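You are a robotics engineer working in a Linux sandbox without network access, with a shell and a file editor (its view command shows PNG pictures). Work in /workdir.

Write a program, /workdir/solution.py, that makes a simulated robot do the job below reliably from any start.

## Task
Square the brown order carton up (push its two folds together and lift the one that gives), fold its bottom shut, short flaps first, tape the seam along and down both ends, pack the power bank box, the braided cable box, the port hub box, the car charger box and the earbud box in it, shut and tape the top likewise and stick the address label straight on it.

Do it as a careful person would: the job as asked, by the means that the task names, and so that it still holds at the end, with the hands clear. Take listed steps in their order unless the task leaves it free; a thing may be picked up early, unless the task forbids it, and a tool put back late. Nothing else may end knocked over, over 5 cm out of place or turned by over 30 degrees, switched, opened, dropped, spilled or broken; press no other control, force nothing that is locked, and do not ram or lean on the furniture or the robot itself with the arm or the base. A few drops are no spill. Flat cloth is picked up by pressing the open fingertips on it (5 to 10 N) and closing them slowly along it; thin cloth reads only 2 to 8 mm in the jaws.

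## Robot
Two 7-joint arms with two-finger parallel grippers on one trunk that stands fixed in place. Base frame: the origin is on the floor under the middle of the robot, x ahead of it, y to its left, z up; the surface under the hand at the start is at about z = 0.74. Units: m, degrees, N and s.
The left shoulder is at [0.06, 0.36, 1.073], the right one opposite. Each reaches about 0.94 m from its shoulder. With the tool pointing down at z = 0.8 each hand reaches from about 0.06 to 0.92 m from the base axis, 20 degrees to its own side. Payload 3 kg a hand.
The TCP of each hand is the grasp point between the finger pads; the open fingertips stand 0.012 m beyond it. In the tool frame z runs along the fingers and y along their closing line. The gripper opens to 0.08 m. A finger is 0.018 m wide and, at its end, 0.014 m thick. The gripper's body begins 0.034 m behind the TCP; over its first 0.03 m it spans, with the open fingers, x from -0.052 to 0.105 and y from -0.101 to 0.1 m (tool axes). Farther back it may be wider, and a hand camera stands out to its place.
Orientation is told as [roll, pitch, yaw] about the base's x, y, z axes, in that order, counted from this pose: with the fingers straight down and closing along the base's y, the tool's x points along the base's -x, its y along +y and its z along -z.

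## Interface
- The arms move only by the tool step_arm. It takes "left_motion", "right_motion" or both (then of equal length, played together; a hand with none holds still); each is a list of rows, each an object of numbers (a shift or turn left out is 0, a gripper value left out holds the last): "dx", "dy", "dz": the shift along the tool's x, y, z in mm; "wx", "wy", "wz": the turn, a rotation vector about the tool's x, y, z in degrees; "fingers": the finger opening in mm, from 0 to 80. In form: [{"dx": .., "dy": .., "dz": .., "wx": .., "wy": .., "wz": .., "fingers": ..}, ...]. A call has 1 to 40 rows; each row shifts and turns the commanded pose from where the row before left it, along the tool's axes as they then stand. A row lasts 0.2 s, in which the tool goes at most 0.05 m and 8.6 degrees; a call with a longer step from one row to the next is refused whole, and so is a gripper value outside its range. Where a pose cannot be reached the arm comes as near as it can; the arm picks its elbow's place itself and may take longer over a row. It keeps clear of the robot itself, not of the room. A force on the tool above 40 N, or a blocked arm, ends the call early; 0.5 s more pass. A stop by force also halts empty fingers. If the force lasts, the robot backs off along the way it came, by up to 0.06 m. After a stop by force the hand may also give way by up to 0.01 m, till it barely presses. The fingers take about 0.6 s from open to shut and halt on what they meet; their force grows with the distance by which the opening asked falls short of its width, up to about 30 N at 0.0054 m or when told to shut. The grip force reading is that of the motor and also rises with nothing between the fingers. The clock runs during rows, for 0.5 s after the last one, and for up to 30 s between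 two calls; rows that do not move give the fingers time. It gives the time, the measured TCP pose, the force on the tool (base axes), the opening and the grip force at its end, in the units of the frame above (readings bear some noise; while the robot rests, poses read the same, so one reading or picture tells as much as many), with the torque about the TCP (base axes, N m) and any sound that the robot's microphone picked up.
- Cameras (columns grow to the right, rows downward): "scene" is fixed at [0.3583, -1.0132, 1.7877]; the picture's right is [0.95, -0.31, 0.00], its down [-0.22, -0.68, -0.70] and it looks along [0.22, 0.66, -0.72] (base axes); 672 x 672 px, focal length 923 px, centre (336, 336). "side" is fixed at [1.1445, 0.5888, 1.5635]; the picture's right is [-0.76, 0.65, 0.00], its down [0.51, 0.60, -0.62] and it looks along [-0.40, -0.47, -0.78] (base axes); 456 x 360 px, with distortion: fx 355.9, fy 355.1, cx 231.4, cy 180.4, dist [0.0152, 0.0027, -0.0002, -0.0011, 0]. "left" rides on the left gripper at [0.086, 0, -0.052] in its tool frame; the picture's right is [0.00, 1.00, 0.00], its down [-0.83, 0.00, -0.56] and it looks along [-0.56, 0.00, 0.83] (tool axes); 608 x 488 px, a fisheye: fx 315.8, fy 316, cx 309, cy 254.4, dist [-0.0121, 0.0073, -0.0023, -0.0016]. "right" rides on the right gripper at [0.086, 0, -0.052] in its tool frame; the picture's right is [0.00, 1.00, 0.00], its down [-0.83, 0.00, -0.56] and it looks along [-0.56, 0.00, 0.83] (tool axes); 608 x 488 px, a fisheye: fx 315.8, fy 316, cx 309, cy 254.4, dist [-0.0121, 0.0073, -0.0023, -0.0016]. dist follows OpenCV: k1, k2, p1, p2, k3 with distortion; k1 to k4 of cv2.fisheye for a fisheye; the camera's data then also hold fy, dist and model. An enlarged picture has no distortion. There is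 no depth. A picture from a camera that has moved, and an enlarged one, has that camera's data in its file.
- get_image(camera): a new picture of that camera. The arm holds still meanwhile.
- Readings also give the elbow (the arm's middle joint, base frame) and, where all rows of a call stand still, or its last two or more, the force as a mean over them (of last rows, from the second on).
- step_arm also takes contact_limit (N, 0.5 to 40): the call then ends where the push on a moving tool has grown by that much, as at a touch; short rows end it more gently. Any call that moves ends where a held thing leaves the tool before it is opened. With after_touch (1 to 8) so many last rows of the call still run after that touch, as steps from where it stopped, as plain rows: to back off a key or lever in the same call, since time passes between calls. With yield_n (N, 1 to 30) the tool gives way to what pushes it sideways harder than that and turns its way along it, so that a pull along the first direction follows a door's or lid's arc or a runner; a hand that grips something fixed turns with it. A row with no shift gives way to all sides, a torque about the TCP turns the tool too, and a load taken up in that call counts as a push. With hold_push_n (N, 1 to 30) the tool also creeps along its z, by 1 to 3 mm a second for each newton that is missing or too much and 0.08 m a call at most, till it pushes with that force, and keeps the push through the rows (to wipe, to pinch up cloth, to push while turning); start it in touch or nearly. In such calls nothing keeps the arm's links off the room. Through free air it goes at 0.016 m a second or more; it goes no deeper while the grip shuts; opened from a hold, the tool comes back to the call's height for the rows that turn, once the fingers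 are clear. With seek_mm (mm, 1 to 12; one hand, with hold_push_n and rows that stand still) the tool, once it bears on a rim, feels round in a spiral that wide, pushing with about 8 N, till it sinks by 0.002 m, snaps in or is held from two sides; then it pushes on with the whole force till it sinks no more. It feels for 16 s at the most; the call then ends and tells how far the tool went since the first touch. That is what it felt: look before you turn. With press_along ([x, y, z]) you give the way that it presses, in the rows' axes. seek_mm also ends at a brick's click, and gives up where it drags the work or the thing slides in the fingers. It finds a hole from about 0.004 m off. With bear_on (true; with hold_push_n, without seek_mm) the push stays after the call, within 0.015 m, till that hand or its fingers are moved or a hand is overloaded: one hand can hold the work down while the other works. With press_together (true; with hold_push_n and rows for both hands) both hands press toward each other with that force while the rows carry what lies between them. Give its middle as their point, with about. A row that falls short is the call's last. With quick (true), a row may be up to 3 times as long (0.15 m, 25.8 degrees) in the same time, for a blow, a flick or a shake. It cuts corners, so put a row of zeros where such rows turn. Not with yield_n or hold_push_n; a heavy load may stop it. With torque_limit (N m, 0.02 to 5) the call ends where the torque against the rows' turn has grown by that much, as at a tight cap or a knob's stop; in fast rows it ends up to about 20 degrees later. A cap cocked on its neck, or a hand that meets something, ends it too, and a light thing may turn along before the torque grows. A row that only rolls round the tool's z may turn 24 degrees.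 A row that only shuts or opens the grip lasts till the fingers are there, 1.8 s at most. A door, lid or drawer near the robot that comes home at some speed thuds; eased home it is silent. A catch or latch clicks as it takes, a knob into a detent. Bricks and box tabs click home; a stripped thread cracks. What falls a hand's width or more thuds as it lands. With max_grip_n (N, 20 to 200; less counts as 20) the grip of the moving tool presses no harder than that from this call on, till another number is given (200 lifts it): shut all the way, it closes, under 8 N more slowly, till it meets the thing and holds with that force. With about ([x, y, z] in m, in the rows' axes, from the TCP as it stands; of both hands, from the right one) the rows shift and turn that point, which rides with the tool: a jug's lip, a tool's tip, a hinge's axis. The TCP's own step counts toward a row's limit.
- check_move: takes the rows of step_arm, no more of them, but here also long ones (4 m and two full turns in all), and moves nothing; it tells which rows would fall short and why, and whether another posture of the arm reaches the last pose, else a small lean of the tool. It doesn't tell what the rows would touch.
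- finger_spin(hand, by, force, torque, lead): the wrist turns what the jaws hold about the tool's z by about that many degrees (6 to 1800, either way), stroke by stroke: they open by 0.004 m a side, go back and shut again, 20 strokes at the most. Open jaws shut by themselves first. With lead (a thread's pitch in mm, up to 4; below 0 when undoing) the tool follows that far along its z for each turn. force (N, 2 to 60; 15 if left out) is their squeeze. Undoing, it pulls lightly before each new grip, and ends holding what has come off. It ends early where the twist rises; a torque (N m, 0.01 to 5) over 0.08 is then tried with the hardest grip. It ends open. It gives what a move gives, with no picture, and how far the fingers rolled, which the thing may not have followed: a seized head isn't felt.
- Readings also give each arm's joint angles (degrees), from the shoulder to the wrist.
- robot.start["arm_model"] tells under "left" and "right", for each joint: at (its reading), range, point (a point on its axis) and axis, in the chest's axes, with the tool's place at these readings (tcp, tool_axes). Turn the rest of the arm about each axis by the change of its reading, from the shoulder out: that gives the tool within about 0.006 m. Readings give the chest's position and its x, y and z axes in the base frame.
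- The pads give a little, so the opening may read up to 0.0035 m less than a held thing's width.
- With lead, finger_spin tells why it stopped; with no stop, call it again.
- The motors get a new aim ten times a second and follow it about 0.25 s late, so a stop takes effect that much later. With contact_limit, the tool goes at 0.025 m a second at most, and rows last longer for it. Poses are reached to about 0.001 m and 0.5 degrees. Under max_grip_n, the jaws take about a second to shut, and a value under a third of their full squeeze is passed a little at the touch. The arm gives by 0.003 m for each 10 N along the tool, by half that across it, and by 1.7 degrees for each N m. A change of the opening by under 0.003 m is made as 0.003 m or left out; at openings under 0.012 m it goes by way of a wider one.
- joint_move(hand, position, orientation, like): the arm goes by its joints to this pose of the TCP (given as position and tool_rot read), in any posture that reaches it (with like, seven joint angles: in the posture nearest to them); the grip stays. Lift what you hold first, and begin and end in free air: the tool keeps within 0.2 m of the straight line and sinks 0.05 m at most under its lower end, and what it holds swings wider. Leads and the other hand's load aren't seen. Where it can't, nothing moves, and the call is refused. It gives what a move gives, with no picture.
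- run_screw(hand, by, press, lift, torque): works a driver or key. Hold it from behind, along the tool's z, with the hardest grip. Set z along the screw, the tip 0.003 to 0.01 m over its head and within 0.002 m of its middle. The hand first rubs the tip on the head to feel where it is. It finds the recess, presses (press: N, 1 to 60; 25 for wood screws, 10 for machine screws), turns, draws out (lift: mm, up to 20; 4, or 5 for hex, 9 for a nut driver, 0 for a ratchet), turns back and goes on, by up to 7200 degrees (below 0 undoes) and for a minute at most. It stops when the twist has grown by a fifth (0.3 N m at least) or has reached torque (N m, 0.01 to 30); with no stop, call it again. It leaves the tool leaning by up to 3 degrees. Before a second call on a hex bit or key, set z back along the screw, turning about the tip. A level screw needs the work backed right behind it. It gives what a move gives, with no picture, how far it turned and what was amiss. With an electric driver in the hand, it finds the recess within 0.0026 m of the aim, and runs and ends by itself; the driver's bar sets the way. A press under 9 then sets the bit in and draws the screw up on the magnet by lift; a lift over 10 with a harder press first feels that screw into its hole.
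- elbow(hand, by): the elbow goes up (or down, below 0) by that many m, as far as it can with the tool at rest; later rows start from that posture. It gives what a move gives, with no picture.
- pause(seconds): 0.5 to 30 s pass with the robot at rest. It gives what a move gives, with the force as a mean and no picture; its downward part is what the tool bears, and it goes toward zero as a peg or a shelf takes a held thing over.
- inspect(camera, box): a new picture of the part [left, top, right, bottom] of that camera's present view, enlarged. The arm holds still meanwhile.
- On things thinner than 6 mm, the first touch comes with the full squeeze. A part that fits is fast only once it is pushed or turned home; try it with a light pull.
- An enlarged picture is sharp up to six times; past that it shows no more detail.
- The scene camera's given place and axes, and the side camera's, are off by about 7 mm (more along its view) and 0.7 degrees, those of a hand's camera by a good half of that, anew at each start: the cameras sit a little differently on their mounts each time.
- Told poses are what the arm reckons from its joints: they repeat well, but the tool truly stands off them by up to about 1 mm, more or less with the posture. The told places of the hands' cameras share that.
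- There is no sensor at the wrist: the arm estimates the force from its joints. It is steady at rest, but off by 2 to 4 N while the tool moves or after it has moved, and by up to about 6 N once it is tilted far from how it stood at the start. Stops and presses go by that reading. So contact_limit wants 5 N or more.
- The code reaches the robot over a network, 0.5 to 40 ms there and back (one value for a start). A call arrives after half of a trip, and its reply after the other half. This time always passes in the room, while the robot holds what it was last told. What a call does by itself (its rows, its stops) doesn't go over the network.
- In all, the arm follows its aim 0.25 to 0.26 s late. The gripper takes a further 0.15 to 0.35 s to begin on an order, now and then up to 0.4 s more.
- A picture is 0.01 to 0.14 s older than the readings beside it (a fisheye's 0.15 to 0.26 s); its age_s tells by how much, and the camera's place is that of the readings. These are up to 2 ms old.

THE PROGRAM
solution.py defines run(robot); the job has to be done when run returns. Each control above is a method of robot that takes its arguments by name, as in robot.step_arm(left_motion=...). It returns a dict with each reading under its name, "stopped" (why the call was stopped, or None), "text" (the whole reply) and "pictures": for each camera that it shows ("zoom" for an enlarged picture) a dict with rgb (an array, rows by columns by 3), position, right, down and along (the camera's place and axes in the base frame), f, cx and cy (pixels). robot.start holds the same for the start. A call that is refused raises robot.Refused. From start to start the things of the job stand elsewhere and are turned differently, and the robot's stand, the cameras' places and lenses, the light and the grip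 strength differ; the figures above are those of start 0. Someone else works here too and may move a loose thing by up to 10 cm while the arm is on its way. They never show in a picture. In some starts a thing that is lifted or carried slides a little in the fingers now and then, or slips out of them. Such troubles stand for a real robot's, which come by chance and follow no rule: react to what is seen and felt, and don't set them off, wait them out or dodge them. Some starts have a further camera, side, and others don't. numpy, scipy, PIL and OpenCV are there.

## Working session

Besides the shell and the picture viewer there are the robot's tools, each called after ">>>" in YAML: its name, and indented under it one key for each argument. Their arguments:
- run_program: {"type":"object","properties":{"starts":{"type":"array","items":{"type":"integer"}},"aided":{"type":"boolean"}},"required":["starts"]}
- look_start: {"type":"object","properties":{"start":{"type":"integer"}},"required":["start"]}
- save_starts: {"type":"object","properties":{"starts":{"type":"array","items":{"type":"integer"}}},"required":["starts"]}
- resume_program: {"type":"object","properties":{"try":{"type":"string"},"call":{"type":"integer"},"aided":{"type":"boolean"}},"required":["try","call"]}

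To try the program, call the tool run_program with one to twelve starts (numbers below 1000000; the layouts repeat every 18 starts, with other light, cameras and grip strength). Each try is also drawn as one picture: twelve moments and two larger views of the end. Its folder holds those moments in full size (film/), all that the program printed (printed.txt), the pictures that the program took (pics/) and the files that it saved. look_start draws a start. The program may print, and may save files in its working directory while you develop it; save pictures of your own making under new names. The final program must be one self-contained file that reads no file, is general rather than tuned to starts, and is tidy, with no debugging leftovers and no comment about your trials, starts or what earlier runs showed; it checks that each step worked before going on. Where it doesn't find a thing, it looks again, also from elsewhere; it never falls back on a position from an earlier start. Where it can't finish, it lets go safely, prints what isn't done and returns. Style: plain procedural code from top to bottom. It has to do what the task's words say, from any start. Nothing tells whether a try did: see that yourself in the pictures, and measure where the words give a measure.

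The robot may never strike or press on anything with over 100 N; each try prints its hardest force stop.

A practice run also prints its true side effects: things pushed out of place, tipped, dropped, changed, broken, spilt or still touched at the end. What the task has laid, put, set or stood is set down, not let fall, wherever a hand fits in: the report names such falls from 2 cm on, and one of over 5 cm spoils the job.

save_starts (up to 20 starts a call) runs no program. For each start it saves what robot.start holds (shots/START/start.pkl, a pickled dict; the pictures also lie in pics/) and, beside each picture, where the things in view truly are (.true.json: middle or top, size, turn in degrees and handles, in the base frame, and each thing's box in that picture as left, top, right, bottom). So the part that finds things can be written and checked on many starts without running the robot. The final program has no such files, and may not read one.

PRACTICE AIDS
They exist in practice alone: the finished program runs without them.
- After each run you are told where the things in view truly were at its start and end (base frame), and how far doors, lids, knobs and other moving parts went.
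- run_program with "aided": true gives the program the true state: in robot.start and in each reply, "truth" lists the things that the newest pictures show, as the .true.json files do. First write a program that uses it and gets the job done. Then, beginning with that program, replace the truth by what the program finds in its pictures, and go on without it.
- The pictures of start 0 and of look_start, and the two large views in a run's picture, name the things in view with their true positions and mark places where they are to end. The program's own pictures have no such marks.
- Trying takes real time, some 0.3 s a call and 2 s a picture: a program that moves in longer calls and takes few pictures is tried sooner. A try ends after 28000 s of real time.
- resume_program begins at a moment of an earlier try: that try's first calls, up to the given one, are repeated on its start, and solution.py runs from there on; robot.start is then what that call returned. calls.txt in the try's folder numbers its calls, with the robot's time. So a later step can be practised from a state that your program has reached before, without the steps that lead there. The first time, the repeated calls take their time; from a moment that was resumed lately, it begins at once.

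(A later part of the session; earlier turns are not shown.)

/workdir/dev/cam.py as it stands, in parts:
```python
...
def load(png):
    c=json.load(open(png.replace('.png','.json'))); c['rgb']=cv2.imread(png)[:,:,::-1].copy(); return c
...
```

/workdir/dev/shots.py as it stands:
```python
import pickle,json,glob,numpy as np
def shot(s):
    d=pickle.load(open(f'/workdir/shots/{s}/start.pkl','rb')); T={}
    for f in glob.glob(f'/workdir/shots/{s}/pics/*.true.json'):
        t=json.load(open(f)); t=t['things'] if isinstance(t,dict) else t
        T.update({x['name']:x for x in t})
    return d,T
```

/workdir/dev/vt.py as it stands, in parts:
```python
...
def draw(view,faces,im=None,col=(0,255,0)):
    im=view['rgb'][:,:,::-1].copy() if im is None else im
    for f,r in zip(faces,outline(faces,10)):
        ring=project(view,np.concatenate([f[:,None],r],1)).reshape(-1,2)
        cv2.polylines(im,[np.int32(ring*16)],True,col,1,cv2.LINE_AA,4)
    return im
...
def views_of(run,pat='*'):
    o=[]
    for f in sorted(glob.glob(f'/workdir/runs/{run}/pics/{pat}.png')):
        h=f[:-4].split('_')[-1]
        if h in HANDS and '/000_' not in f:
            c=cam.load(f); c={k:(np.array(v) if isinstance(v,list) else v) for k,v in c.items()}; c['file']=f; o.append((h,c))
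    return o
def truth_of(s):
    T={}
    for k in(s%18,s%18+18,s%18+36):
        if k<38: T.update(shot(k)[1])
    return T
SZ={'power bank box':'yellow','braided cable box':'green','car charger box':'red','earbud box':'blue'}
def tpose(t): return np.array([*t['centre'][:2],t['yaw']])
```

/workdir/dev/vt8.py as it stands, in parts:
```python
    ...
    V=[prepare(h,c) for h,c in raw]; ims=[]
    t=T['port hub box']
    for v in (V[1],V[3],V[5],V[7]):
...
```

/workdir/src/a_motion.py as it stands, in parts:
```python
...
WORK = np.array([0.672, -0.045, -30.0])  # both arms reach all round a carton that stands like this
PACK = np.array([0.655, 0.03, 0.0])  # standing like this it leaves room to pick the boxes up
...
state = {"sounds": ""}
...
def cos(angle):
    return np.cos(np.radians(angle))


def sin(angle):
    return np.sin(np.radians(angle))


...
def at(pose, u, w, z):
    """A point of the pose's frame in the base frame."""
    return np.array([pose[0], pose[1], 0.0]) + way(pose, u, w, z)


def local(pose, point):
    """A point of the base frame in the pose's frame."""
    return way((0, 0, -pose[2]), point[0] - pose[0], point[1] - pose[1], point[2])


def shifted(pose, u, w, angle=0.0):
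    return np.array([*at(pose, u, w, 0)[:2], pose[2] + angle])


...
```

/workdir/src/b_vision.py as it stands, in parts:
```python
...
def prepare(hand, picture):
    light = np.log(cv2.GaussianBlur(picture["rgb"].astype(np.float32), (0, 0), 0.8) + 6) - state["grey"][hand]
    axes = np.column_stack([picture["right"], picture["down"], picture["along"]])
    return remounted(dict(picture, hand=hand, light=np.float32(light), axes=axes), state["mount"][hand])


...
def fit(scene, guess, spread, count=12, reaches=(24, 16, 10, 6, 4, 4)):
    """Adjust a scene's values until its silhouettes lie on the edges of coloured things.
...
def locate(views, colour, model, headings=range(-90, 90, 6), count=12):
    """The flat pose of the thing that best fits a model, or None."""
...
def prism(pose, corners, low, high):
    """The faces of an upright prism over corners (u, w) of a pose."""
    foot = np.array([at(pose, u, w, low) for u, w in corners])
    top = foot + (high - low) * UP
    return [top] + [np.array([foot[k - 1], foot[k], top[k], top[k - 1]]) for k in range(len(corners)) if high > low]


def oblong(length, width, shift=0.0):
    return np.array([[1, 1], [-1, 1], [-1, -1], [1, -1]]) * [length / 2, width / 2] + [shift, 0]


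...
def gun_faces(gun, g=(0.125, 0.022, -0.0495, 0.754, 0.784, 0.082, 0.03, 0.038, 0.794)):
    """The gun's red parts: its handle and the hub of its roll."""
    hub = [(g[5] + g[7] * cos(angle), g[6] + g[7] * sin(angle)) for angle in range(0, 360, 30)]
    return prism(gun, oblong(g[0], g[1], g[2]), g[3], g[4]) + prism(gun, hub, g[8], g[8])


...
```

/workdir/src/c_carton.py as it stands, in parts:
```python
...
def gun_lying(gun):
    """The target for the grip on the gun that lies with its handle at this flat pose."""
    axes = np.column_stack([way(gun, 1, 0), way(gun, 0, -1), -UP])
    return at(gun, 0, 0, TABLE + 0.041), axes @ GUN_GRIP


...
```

View /workdir/v/a.png

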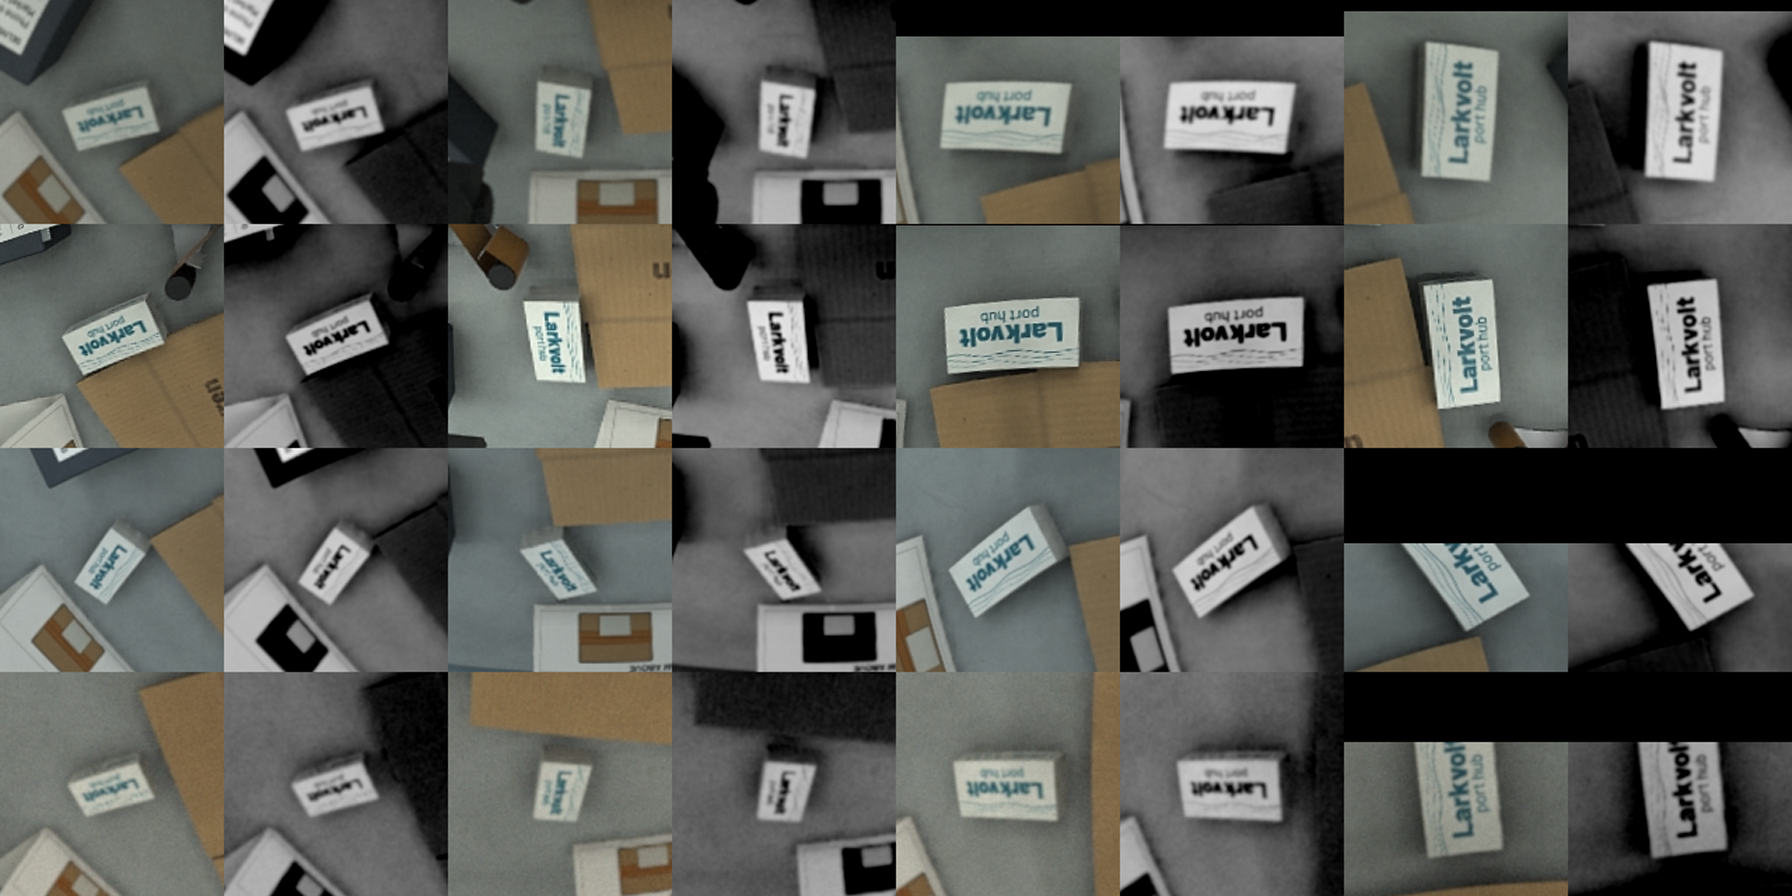

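View /workdir/v/b.png

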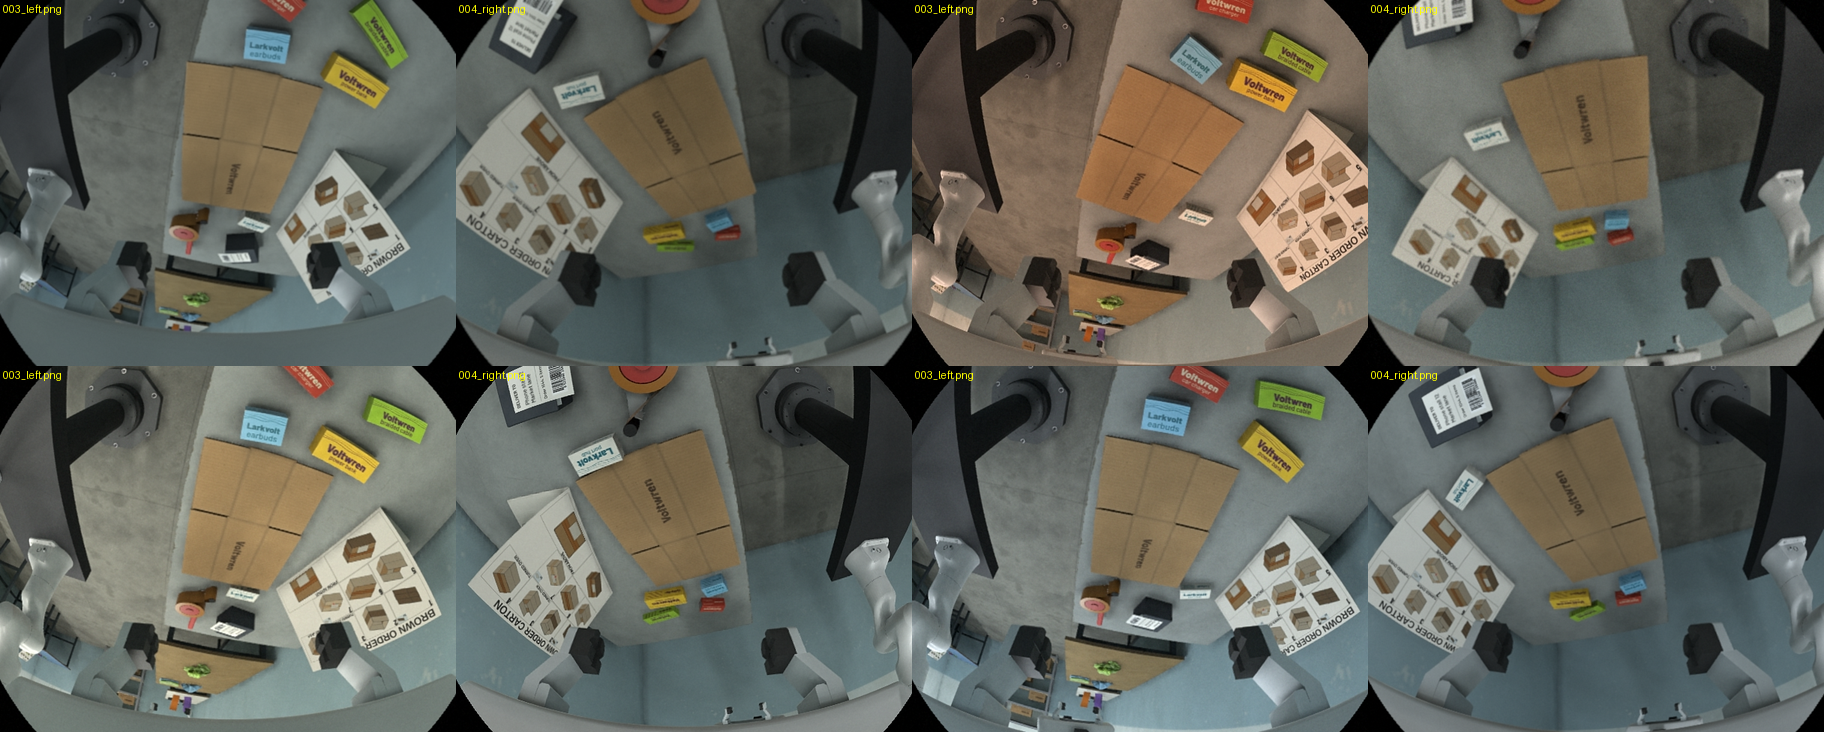

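```bash
cd /workdir && ls runs/075_start11 runs/080_start11; for r in 067 070 075 080; do d=$(ls -d runs/${r}_*); echo "== $d"; f=$(ls $d/*.py 2>/dev/null | head -1); [ -n "$f" ] && sed -n '/^def main/,$p' $f; done; python3 - <<'EOF'
exec(open('/workdir/dev/vt.py').read())
for s in range(18):
    d,T=shot(s); print(s,d['left_position'],d['left_tool_rot'],d['right_position'],d['right_tool_rot'],[int(x) for x in d['left_joint angles']],[int(x) for x in d['right_joint angles']],list(d['pictures']))
EOF
```

```text
runs/075_start11:
calls.txt
film
film.png
log.txt
pics
printed.txt
solution.py

runs/080_start11:
calls.txt
film
film.png
log.txt
pics
printed.txt
solution.py
== runs/067_start11
def main(robot):
    begin(robot,120)
    c=t_carton()
    move(left=(at(c,-.2,0,.95),down(c,(-1,0),(-25,0)),80)); zoomat('left',at(c,-.134,0,.9),.07)
    move(left=(at(c,-.1,0.1,1.05),down(c,(-1,1))))
    turn_over(c)
    move(raised('left',.17),raised('right',.17))
    c=WORK
    move(left=(at(c,-.2,0,1.0),down(c,(-1,0),(-25,0)),80))
    move(left=(at(c,-.2,0,.8),down(c,(-1,0),(-25,0)),80)); zoomat('left',at(c,-.134,0,.78),.07)
    move(left=raised('left',.2))
== runs/070_start11
def main(robot):
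    begin(robot,120)
    turn_over(t_carton())
    c=t_pack(); state['q']=1
    splay_long_flaps(c,RIM_ON_BOTTOM)
    move(home('left'),home('right'))
    pack_all()
== runs/075_start11
def main(robot):
    begin(robot,249); rim=RIM_ON_BOTTOM; state['gun']=dict(centre=[.646,-.404],yaw=92)
    slide_carton(t_pack())
    state['q']=1
    move(left=(at(WORK,-.16,.02,1.0),down(WORK,(-1,0))))
    crease_short_flaps(t_pack(),rim,-28)
    fold_long_flaps(t_pack(),rim)
    shut_and_tape(rim)
    move(home('left'),home('right')); zoomat('scene',at(WORK,0,0,.85),.2)
== runs/080_start11
def main(robot):
    begin(robot,346); state['q']=1; c=state['c']=np.array([.6712,-.045,-31.])
    L=np.array([.815,-.405,0.])
    s=under(L,-.016,0,50)
    move(left=(np.array([.5,.45,1.05]),None),right=above(s,.12)); move(right=above(s,.03)); settle('right'); move(right=[s,under(L,-.003,0,50)],step=.005)
    move(right=[under(L,0,0,50),under(L,.0005,.006,50),under(L,.002,.012,50),under(L,.005,.018,50),under(L,.009,.025,50),under(L,.015,.031,50)],step=.003)
    move(right=[under(L,.018,.035,j) for j in (45,40,35,30,25,20,15,10,5,0,0,0)],step=.003); zl([.78,-.405,.82])
    move(right=[under(L,.025,.05,0),under(L,.06,.13,0)],step=.005)
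    G=shifted(c,0,.045); top=.848; P=at(G,0,0,.87)
    lay=lambda u,dz,j=0,lean=40: under(G,u,dz,j,lean,z=top)
    move(right=[raised('right',.07),lay(.05,.14)],step=.02); move(right=lay(.05,.105),step=.005); zl(P,.09)
    move(right=lay(.045,.09),step=.003); zl(P,.09)
    move(right=lay(.03,.07),step=.003); zl(P,.09)
    move(right=lay(.02,.05),step=.003); zl(P,.09)
    move(right=lay(.014,.031),step=.003); zl(P,.09)
    move(right=[lay(.014,.031,j) for j in (5,10,15,20,25,30,30,30)],step=.003); zl(P,.09)
    move(right=lay(-.01,.035,30),step=.003); zl(P,.09)
    move(right=lay(-.03,.09,30),step=.01); zl(P,.09)
0 [0.4581, 0.294, 1.0024] [0.0, 0.1, -0.1] [0.6623, -0.1479, 1.0526] [0.0, 0.1, -0.1] [4, -19, 5, 150, 2, 49, 7] [15, 16, 4, 99, -1, 64, 20] ['scene', 'right', 'left', 'side']
1 [0.3171, 0.692, 1.0044] [0.0, 0.0, 0.0] [0.4092, -0.5931, 1.0203] [0.0, 0.1, -0.1] [-53, -16, 0, 147, 0, 49, -52] [-33, -18, 0, 146, 0, 52, -33] ['scene', 'right', 'left', 'side']
2 [0.3349, 0.6775, 1.0176] [0.0, 0.0, -0.1] [0.3965, -0.611, 1.0729] [0.1, 0.0, 0.0] [-49, -18, 0, 146, 0, 51, -49] [-36, -22, 0, 141, 0, 60, -36] ['scene', 'right', 'left', 'side']
3 [0.5521, 0.2684, 1.0378] [0.0, -0.1, -0.1] [0.5586, -0.2014, 1.0541] [0.0, 0.0, 0.0] [5, -5, 5, 130, 0, 55, 10] [12, -3, 4, 124, 0, 58, 17] ['scene', 'right', 'left', 'side']
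4 [0.4974, 0.351, 1.0474] [0.0, 0.0, 0.1] [0.6604, -0.1718, 1.0065] [0.0, 0.0, 0.1] [1, -17, 0, 141, 0, 56, 1] [12, 17, 5, 105, -1, 57, 18] ['scene', 'right', 'left', 'side']
5 [0.5762, 0.379, 1.0371] [0.0, 0.0, 0.0] [0.4046, -0.5997, 0.9941] [0.0, 0.0, 0.0] [-2, -3, 0, 127, 0, 55, -2] [-35, -15, 0, 148, 0, 47, -35] ['scene', 'right', 'left', 'side']
6 [0.549, 0.2732, 1.0439] [0.1, 0.2, -0.1] [0.6242, -0.1267, 1.0514] [0.0, 0.0, 0.0] [6, -6, 3, 130, 0, 56, 9] [18, 11, 4, 106, 0, 61, 23] ['scene', 'right', 'left', 'side']
7 [0.5687, 0.3174, 1.0748] [0.0, 0.0, -0.1] [0.4943, -0.1802, 1.0885] [0.0, 0.0, -0.1] [1, -6, 3, 125, 0, 61, 4] [13, -14, 8, 131, 2, 62, 20] ['scene', 'right', 'left', 'side']
8 [0.5146, 0.3028, 0.9927] [0.0, 0.0, 0.0] [0.4925, -0.1762, 1.0438] [0.0, -0.1, -0.1] [2, -9, 4, 141, 1, 47, 6] [16, -11, 6, 135, 1, 55, 21] ['scene', 'right', 'left', 'side']
9 [0.4578, 0.3324, 1.0854] [0.0, 0.0, -0.1] [0.4065, -0.5967, 1.0003] [0.0, 0.0, -0.1] [2, -26, 1, 143, 0, 63, 3] [-35, -16, 1, 147, 0, 48, -34] ['scene', 'right', 'left', 'side']
10 [0.5365, 0.2473, 1.0232] [0.0, 0.1, -0.1] [0.5307, -0.1948, 1.0073] [0.0, 0.0, 0.0] [6, -6, 6, 133, 0, 52, 12] [14, -3, 4, 133, 0, 50, 19] ['scene', 'right', 'left', 'side']
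11 [0.4745, 0.2787, 1.0152] [0.0, 0.0, 0.0] [0.5461, -0.1077, 1.0886] [0.0, 0.0, 0.0] [4, -17, 6, 146, 2, 51, 9] [21, 0, 5, 116, 0, 64, 27] ['scene', 'right', 'left', 'side']
12 [0.6004, 0.2883, 1.0624] [0.0, 0.0, -0.1] [0.6455, -0.188, 1.0811] [0.0, 0.0, -0.1] [5, 0, 2, 119, 0, 60, 7] [11, 10, 5, 103, -1, 66, 17] ['scene', 'right', 'left', 'side']
13 [0.5932, 0.3606, 0.9943] [0.0, -0.1, -0.1] [0.6466, -0.2138, 1.0675] [0.0, 0.0, -0.1] [0, 2, 0, 127, 0, 49, 0] [9, 9, 4, 106, 0, 63, 14] ['scene', 'right', 'left', 'side']
14 [0.5938, 0.3186, 1.0383] [0.0, 0.0, 0.0] [0.5994, -0.1317, 1.0098] [0.0, -0.1, 0.0] [4, 0, 0, 123, 0, 56, 4] [17, 10, 5, 115, -1, 54, 23] ['scene', 'right', 'left', 'side']
15 [0.5659, 0.3523, 1.0811] [0.0, -0.1, 0.0] [0.5523, -0.1093, 1.0643] [0.0, 0.0, 0.0] [-1, -7, 2, 125, 0, 61, 0] [22, 1, 4, 118, 0, 60, 27] ['scene', 'right', 'left', 'side']
16 [0.5682, 0.3155, 1.0481] [0.0, 0.0, 0.1] [0.6299, -0.1176, 0.9967] [0.0, 0.0, 0.0] [1, -4, 3, 127, 0, 57, 4] [18, 16, 5, 108, -1, 55, 24] ['scene', 'right', 'left', 'side']
17 [0.5637, 0.2937, 1.089] [0.0, 0.0, -0.1] [0.6477, -0.1968, 1.0685] [0.0, 0.0, 0.0] [4, -7, 3, 124, 0, 63, 7] [11, 10, 4, 105, -1, 64, 16] ['scene', 'right', 'left', 'side']
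```

```bash
cd /workdir && for r in 072 073 074; do d=$(ls -d runs/${r}_*); echo "== $d"; sed -n '/^def main/,$p' $d/solution.py; done; python3 - <<'EOF'
from PIL import Image
im=Image.open('runs/082_start0/pics/018_right.png'); print(im.size)
im=Image.open('runs/082_start0/pics/008_left.png'); im2=Image.open('runs/082_start0/pics/009_right.png')
M=Image.new('RGB',(1216,488)); M.paste(im,(0,0)); M.paste(im2,(608,0)); M.resize((1824,732),Image.LANCZOS).save('v/a.png')
EOF
```

```text
== runs/072_start11
def main(robot):
    begin(robot,136); c=t_pack(); state['q']=1
    splay_near_flap(c,RIM_ON_BOTTOM)
    move(home('left'),home('right')); state['q']=0
    pack_all(); state['q']=1
    zoomat('scene',at(c,0,0,.8),.2)
    slide_carton(t_pack())
    t_pack()
== runs/073_start11
def main(robot):
    begin(robot,163); c=np.array([.6654,.028,1]); state['c']=c; state['q']=1
    lean=15; hand='left'; z=FLOOR+.028
    def see():
        pic('left'); t=truth(); log([(n,t[n].get('centre'),t[n].get('tilt'),t[n].get('yaw')) for n in('power bank box','brown order carton') if n in t])
    see()
    move_one(hand, inside(hand, c, -ROOM, z, lean), step=0.012); see()
    move_one(hand, inside(hand, c, 0, z, lean), step=0.008); see()
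    move_one(hand, inside(hand, c, ROOM, z, lean), step=0.008); see()
    move_one(hand, [(None, None, mm) for mm in np.linspace(0,30,4)]); see()
    move_one(hand, [(None, None, mm) for mm in np.linspace(30,64,4)]); see()
== runs/074_start11
def main(robot):
    begin(robot,143)
    pack_all(); state['q']=1; c=state['c']
    zoomat('scene',at(c,0,0,.8),.2)
    slide_carton(c)
    t_pack()
(608, 488)
```

View /workdir/v/a.png

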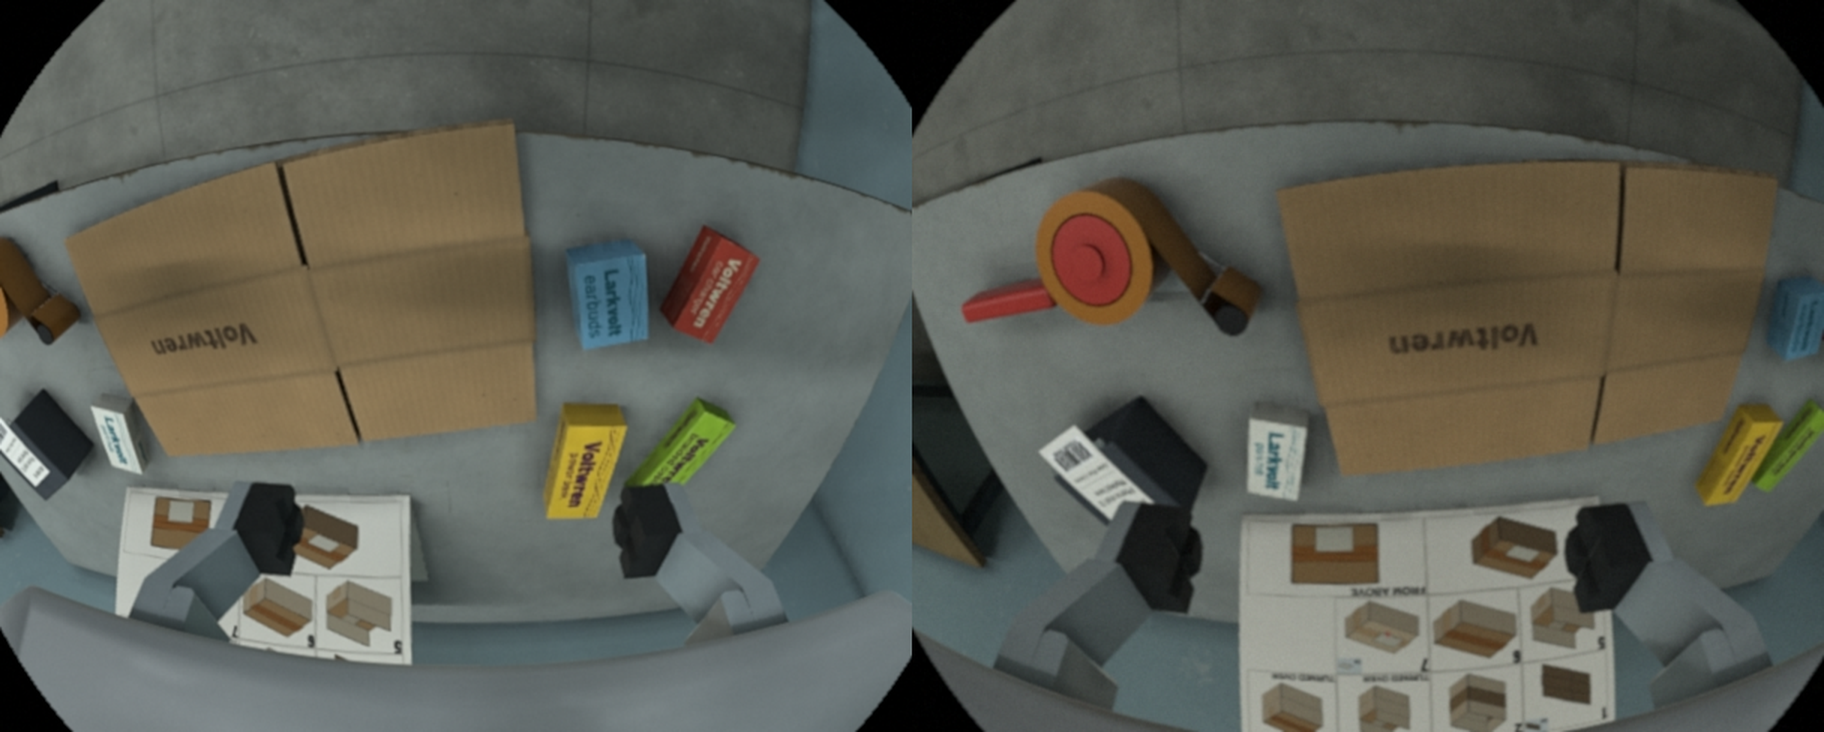

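View /workdir/start0/pics/000_scene.png

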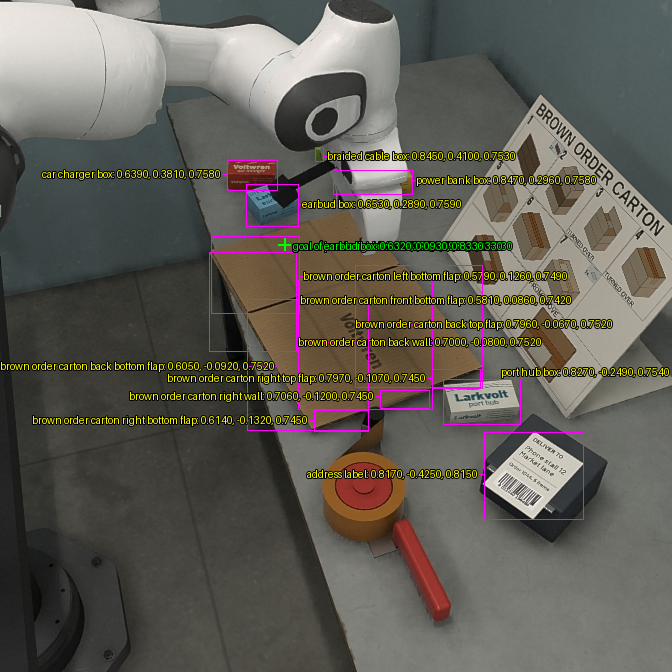

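```bash
cd /workdir && cat > dev/vt9.py <<'EOF'
exec(open('/workdir/dev/vt.py').read()); exec(open('/workdir/src/c_carton.py').read())
ims=[]
for s in range(18):
    T=truth_of(s)
    if 'red tape gun' not in T or 'address label' not in T: print(s,'missing',[n for n in('red tape gun','address label') if n not in T]); continue
    g=shifted(tpose(T['red tape gun']),-.0442,-.0172); L=tpose(T['address label'])+[0,0,90]
    P,R=gun_lying(g)
    body=np.array([P+R@[x,y,z] for x in(-.018,0,.018) for y in np.linspace(-.1,.1,41) for z in(-.034,-.04)])
    def clear(d):
        o=[]
        for u0,u1,w in((-.057,.057,.038),(-.034,.086,.059)):
            q=np.array([local(L,p+d) for p in body]); o.append(np.min(np.maximum(np.maximum(u0-q[:,0],q[:,0]-u1),np.abs(q[:,1])-w)))
        return np.array(o)*1000
    print(s,g.round(3),L.round(3),clear(np.zeros(3)).round(),'need dx',next((k for k in range(0,70,2) if clear(np.array([-k/1000,0,0])).min()>4),None),'dy',next((k for k in range(0,120,2) if clear(np.array([0,-k/1000,0])).min()>4),None), 'minz',body[:,2].min().round(3), [ (n,t['centre'],t['size']) for n,t in T.items() if 'feeder' in n][:1])
EOF
python3 dev/vt9.py
```

```text
0 [ 0.638 -0.443 93.   ] [ 0.817 -0.425 30.   ] [13. 28.] need dx 0 dy 0 minz 0.809 []
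1 [ 0.647 -0.486 96.   ] [  0.868  -0.394 -15.   ] [49. 59.] need dx 0 dy 0 minz 0.809 []
2 [ 0.644 -0.468 90.   ] [  0.899  -0.394 -30.   ] [80. 74.] need dx 0 dy 0 minz 0.809 []
3 [ 0.652 -0.466 90.   ] [  0.784  -0.434 -15.   ] [-25. -13.] need dx 38 dy 54 minz 0.809 []
4 [ 0.657 -0.484 82.   ] [ 0.886 -0.409  9.   ] [ 77. 100.] need dx 0 dy 0 minz 0.809 []
5 [ 0.642 -0.439 90.   ] [  0.856  -0.418 -33.   ] [33. 45.] need dx 0 dy 0 minz 0.809 []
6 [ 0.644 -0.46  93.   ] [ 0.799 -0.391 -8.   ] [ 6. 13.] need dx 0 dy 0 minz 0.809 []
7 [ 0.663 -0.464 86.   ] [ 0.937 -0.423  2.   ] [116. 139.] need dx 0 dy 0 minz 0.809 []
8 [ 0.674 -0.445 97.   ] [  0.929  -0.37  -16.   ] [72. 95.] need dx 0 dy 0 minz 0.809 []
9 [ 0.668 -0.502 88.   ] [ 0.939 -0.392 14.   ] [129. 152.] need dx 0 dy 0 minz 0.809 []
10 [ 0.681 -0.488 89.   ] [  0.797  -0.447 -21.   ] [-18. -26.] need dx 58 dy 48 minz 0.809 []
11 [ 0.665 -0.461 92.   ] [ 0.815 -0.405  0.   ] [-6. 16.] need dx 12 dy 18 minz 0.809 []
12 [ 0.665 -0.461 92.   ] [ 0.815 -0.405  0.   ] [-6. 16.] need dx 12 dy 18 minz 0.809 []
13 [ 0.665 -0.461 92.   ] [ 0.815 -0.405  0.   ] [-6. 16.] need dx 12 dy 18 minz 0.809 []
14 [ 0.665 -0.461 92.   ] [ 0.815 -0.405  0.   ] [-6. 16.] need dx 12 dy 18 minz 0.809 []
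15 [ 0.665 -0.461 92.   ] [ 0.815 -0.405  0.   ] [-6. 16.] need dx 12 dy 18 minz 0.809 []
16 [ 0.665 -0.461 92.   ] [ 0.815 -0.405  0.   ] [-6. 16.] need dx 12 dy 18 minz 0.809 [('label feeder', [0.841, -0.405, 0.777], [0.12, 0.118, 0.075])]
17 [ 0.665 -0.461 92.   ] [ 0.815 -0.405  0.   ] [-6. 16.] need dx 12 dy 18 minz 0.809 [('label feeder', [0.841, -0.405, 0.777], [0.12, 0.118, 0.075])]
```

```bash
cd /workdir && cat > dev/vt10.py <<'EOF'
exec(open('/workdir/dev/vt.py').read()); exec(open('/workdir/src/c_carton.py').read())
ims=[]
names=['power bank box','braided cable box','port hub box','car charger box','earbud box']
S=1100
def px(p): return (int((.62-p[1])*S*.5),int((1.05-p[0])*S*.5))
for s in range(12):
    T=truth_of(s); im=np.full((320,690,3),255,np.uint8); f=tpose(T['brown order carton'])
    def poly(pose,c,col): cv2.polylines(im,[np.int32([px(at(pose,u,w,0)) for u,w in c])],True,col,1,cv2.LINE_AA)
    poly(f,oblong(.44,.28,.09),(0,80,160)); o=f'{s} '
    for n in names:
        if n in T: poly(tpose(T[n]),oblong(*T[n]['size'][:2]),(0,150,0))
    g=shifted(tpose(T['red tape gun']),-.0442,-.0172); L=tpose(T['address label'])+[0,0,90]
    poly(g,oblong(.125,.022,-.0495),(0,0,255)); poly(g,[(.082+.055*cos(a),.03+.055*sin(a)) for a in range(0,360,20)],(0,0,255)); poly(g,[(.185+.0125*cos(a),-.037+.0125*sin(a)) for a in range(0,360,20)],(0,0,255))
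    poly(L,oblong(.114,.076),(0,0,0)); poly(L,oblong(.12,.118,.026),(100,100,100))
    for u in(-.143,.323):
        poly(f,oblong(.036,.2,u),(255,0,0))
        for w in(-.037,.037): poly(shifted(f,u,w),oblong(.018,.014),(255,0,0))
    poly(WORK,oblong(.267,.187),(200,200,200)); poly(PACK,oblong(.267,.187),(200,220,220))
    r=local(f,at(g,.185,-.037,0)); print(s,f,'roller beyond fold',((r[0]-.31-.0125)*1000).round(),'w',(r[1]*1000).round())
    cv2.line(im,px((.53,.6)),px((.53,-.6)),(0,0,0)); cv2.putText(im,str(s),(5,20),0,.6,(0,0,0)); ims.append(im)
cv2.imwrite('v/a.png',np.vstack([np.hstack(ims[k:k+3]) for k in(0,3,6,9)]))
EOF
python3 dev/vt10.py
```

```text
0 [  0.676   0.099 -82.   ] roller beyond fold 28.0 w -60.0
1 [  0.66    0.108 -89.   ] roller beyond fold 84.0 w -3.0
2 [  0.707   0.053 -83.   ] roller beyond fold 8.0 w -67.0
3 [  0.696   0.085 -87.   ] roller beyond fold 43.0 w -26.0
4 [  0.686   0.094 -92.   ] roller beyond fold 76.0 w 47.0
5 [  0.726   0.101 -93.   ] roller beyond fold 35.0 w -28.0
6 [  0.693   0.073 -85.   ] roller beyond fold 21.0 w -51.0
7 [  0.689   0.075 -79.   ] roller beyond fold 33.0 w -45.0
8 [  0.679   0.08  -76.   ] roller beyond fold 6.0 w -72.0
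9 [  0.66    0.099 -83.   ] roller beyond fold 98.0 w -0.0
10 [  0.692   0.07  -98.   ] roller beyond fold 44.0 w 81.0
11 [  0.73   0.09 -90.  ] roller beyond fold 42.0 w -35.0
```

View /workdir/v/a.png

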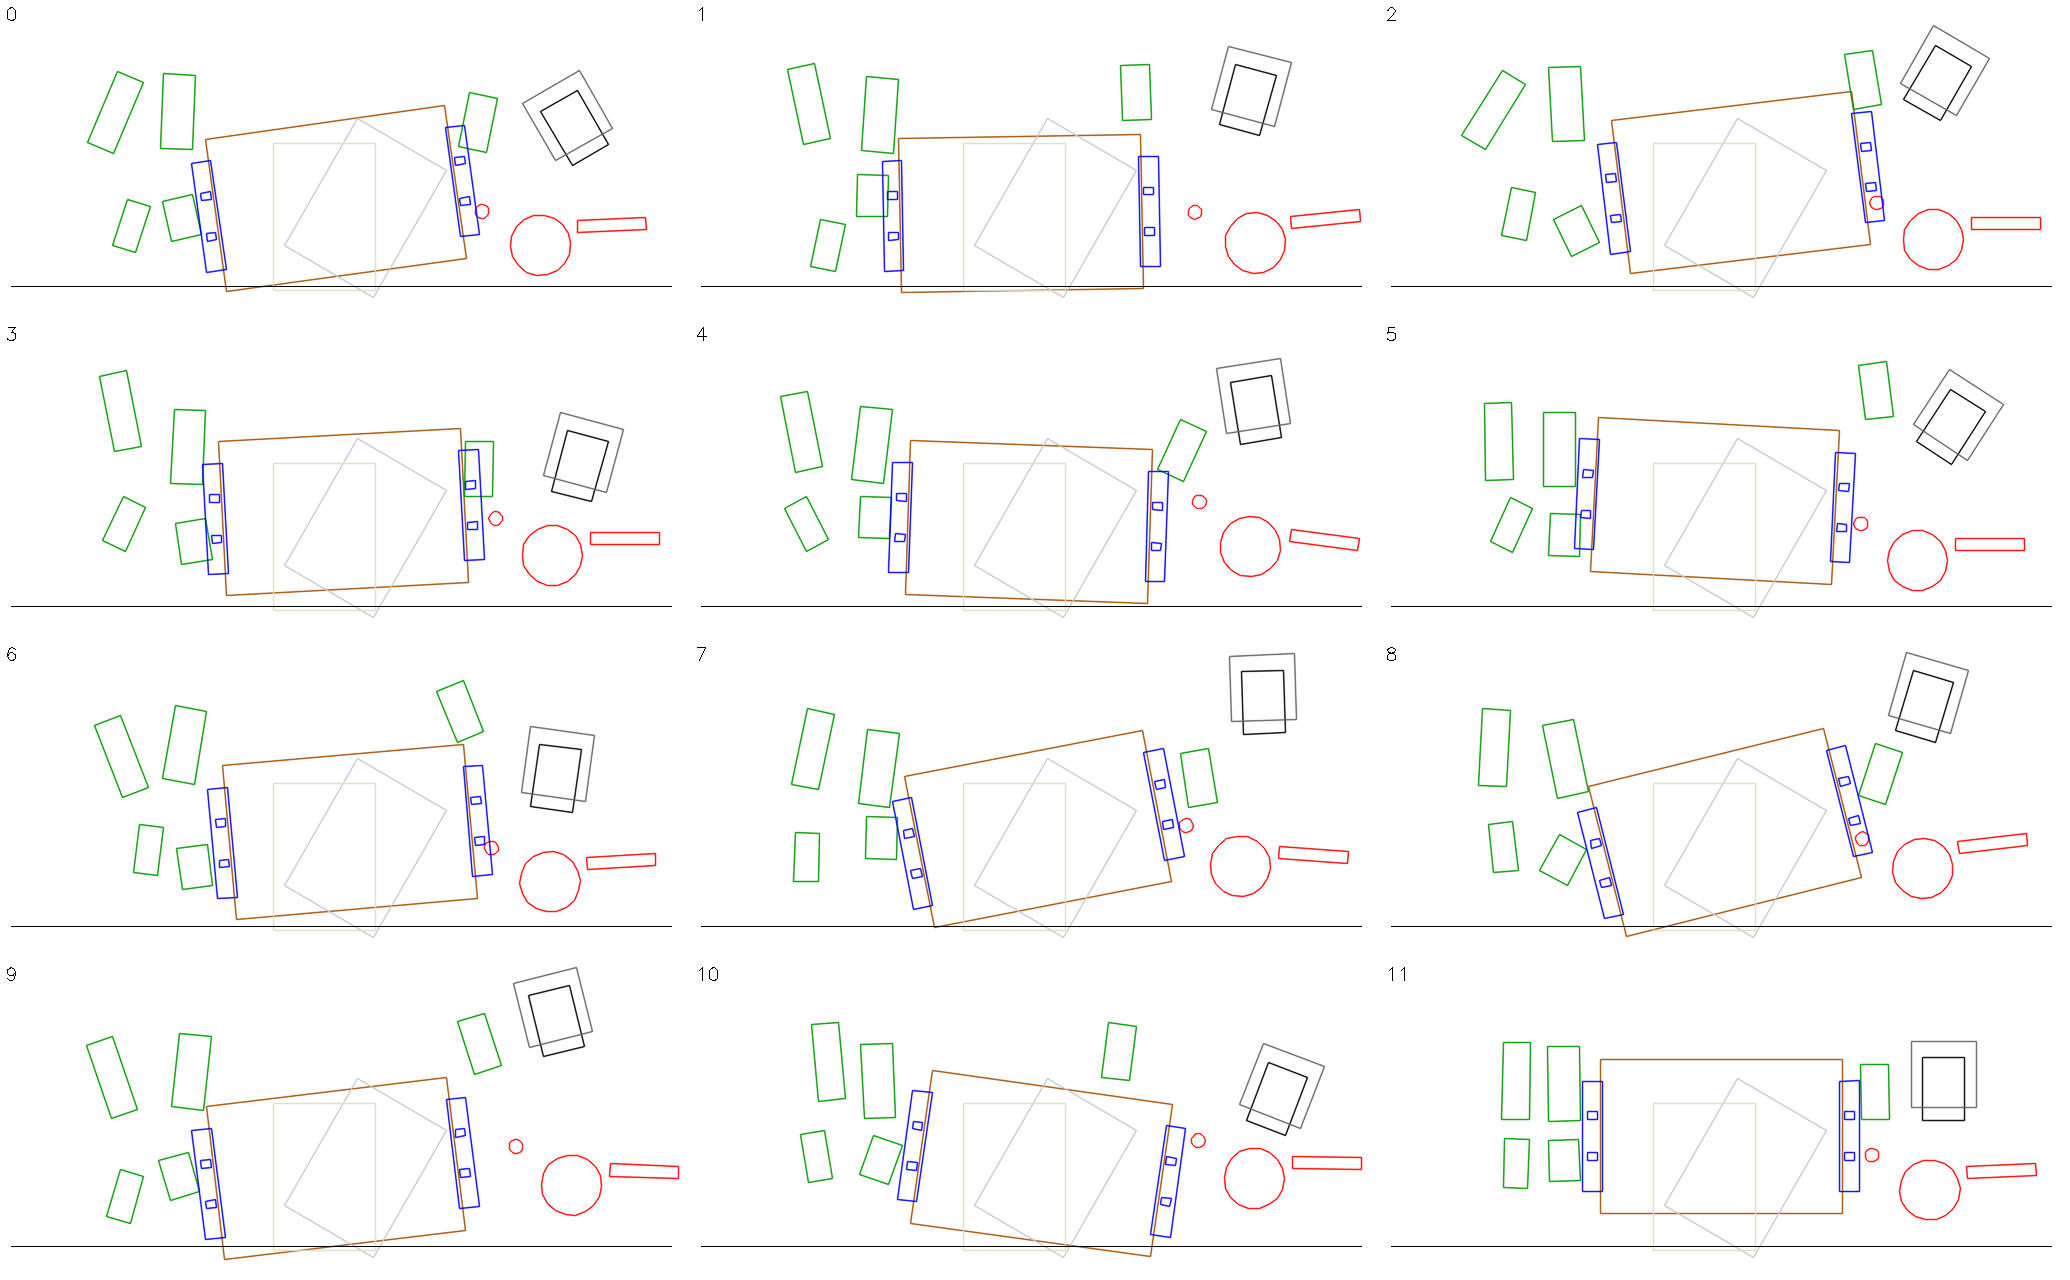

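```bash
cd /workdir && cat > dev/vt11.py <<'EOF'
exec(open('/workdir/dev/vt.py').read())
np.set_printoptions(precision=2); import pickle,time
M=pickle.load(open('/workdir/dev/mounts.pkl','rb'))
S=[]
for s in(0,3,6,10):
    T=truth_of(s); raw=views_of(f'082_start{s}'); x,state['grey']=M[s]; state['mount']={'left':x[:6],'right':x[6:12]}
    V=[prepare(h,c) for h,c in raw]; g=shifted(tpose(T['red tape gun']),-.0442,-.0172); S.append((V[8:12],g))
    t=T['port hub box']
    for vs in(V[1:2],V[3:4],V[5:6],V[8:9],V[10:11]):
        p=locate(vs,'white',lambda b:prism(b,oblong(.1,.052),.768,.768)); e=None if p is None else (p-tpose(t))*[1000,1000,1]
        print('hub',e,[round(float(f[1]),2) for f in state['fits']])
g0=np.array((0.125, 0.022, -0.0495, 0.754, 0.784, 0.082, 0.03, 0.038, 0.794))
def scene(x): return [(v,'red',gun_faces(g+[0,0,x[9+k]],g0+x[:9])) for k,(V,g) in enumerate(S) for v in V]
x,sh=fit(scene,np.zeros(13),[.01]*9+[.5]*4,count=6,reaches=(10,6,4,3)); print(sh,(g0+x[:9]).round(4).tolist(),x[9:])
ims=[cv2.resize(draw(v,f)[:330,100:520],None,fx=1.1,fy=1.1) for v,_,f in scene(x)[:8]]
cv2.imwrite('v/a.png',np.vstack([np.hstack(ims[k:k+4]) for k in(0,4)]))
for V,g in S:
    for v in V:
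        p=locate([v],'red',lambda p:gun_faces(p,g0+x[:9]),range(30,151,6),count=6); print((p-g)*[1000,1000,1] if p is not None else None,[round(float(f[1]),2) for f in state['fits']])
EOF
python3 dev/vt11.py
```

```text
hub [-0.32  1.33  0.12] [0.64, 1.0, 0.5, 0.36]
hub [-0.28  2.39 -0.03] [0.79, 1.0, 0.52, 0.52]
hub [0.16 1.2  0.13] [1.0, 0.72, 0.47, 0.3]
hub [-0.76 -1.15 -0.64] [0.67, 0.5, 0.85, 0.56]
hub [-0.54 -0.53  0.04] [0.62, 1.0, 0.42, 0.5]
hub [-0.94 -1.23 -0.49] [1.0, 0.6, 0.5, 0.46]
hub [-1.81 -3.43 -0.34] [0.54, 1.0, 0.68, 0.23]
hub [-1.2  -0.63 -0.45] [1.0, 0.38, 0.44, 0.36]
hub [-0.9  -2.05 -0.68] [0.65, 1.0, 0.44, 0.46]
hub [-0.65 -0.78 -0.68] [0.58, 1.0, 0.53, 0.51]
hub [ 0.35 -0.33  0.78] [0.46, 1.0, 0.84, 0.44]
hub [ 1.1  -0.25  0.37] [0.49, 0.64, 1.0, 0.52]
hub [-0.19 -0.63  0.69] [1.0, 0.46, 0.5, 0.33]
hub [-1.99 -3.87  1.31] [0.65, 0.48, 0.5, 0.87]
hub [-1.12 -3.94  0.77] [0.62, 0.42, 0.56, 1.0]
hub [-1.25 -1.13  0.54] [0.83, 1.0, 0.48, 0.54]
hub [-1.39 -2.03  1.3 ] [0.72, 0.52, 1.0, 0.5]
hub [-1.63 -1.14  0.42] [1.0, 0.4, 0.4, 0.31]
hub [  -6.56 -283.99   75.39] [0.81, 0.44, 0.6, 0.5]
hub [144.98  48.23  45.9 ] [0.6, 0.44, 0.68, 0.41]
0.7189748201438849 [0.1285, 0.021, -0.0439, 0.7541, 0.7838, 0.0784, 0.0257, 0.0375, 0.7947] [-0.17 -0.09 -0.39  1.02]
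[0.85 2.04 0.83] [0.95, 0.5, 0.52, 0.53]
[0.69 3.6  1.23] [0.89, 0.64, 0.54]
[0.21 1.8  0.3 ] [0.87, 0.62, 0.51, 0.7]
[ 1.58  1.97 -0.05] [0.89, 0.51, 0.55, 0.14]
[-0.41  0.79 -0.09] [0.89, 0.51, 0.51]
[-1.23 -2.19  0.2 ] [0.86, 0.55, 0.54]
[-1.26  1.17 -0.26] [0.9, 0.51, 0.61]
[-4.36  1.53 -0.46] [0.88, 0.52, 0.55, 0.15]
[ 2.04 -0.13  0.94] [0.95, 0.51, 0.5]
[2.78 0.63 1.53] [0.86, 0.54, 0.7]
[ 2.02 -0.42  0.43] [0.94, 0.67, 0.51]
[ 1.9  -0.41  0.11] [0.88, 0.53, 0.52, 0.55]
[ 0.56 -0.5   1.11] [0.93, 0.48, 0.46]
[ 0.32 -0.48  1.45] [0.86, 0.5, 0.53, 0.51]
[ 0.87 -0.6   1.25] [0.93, 0.49, 0.61]
[-0.46  0.13  0.47] [0.88, 0.51, 0.51]
```

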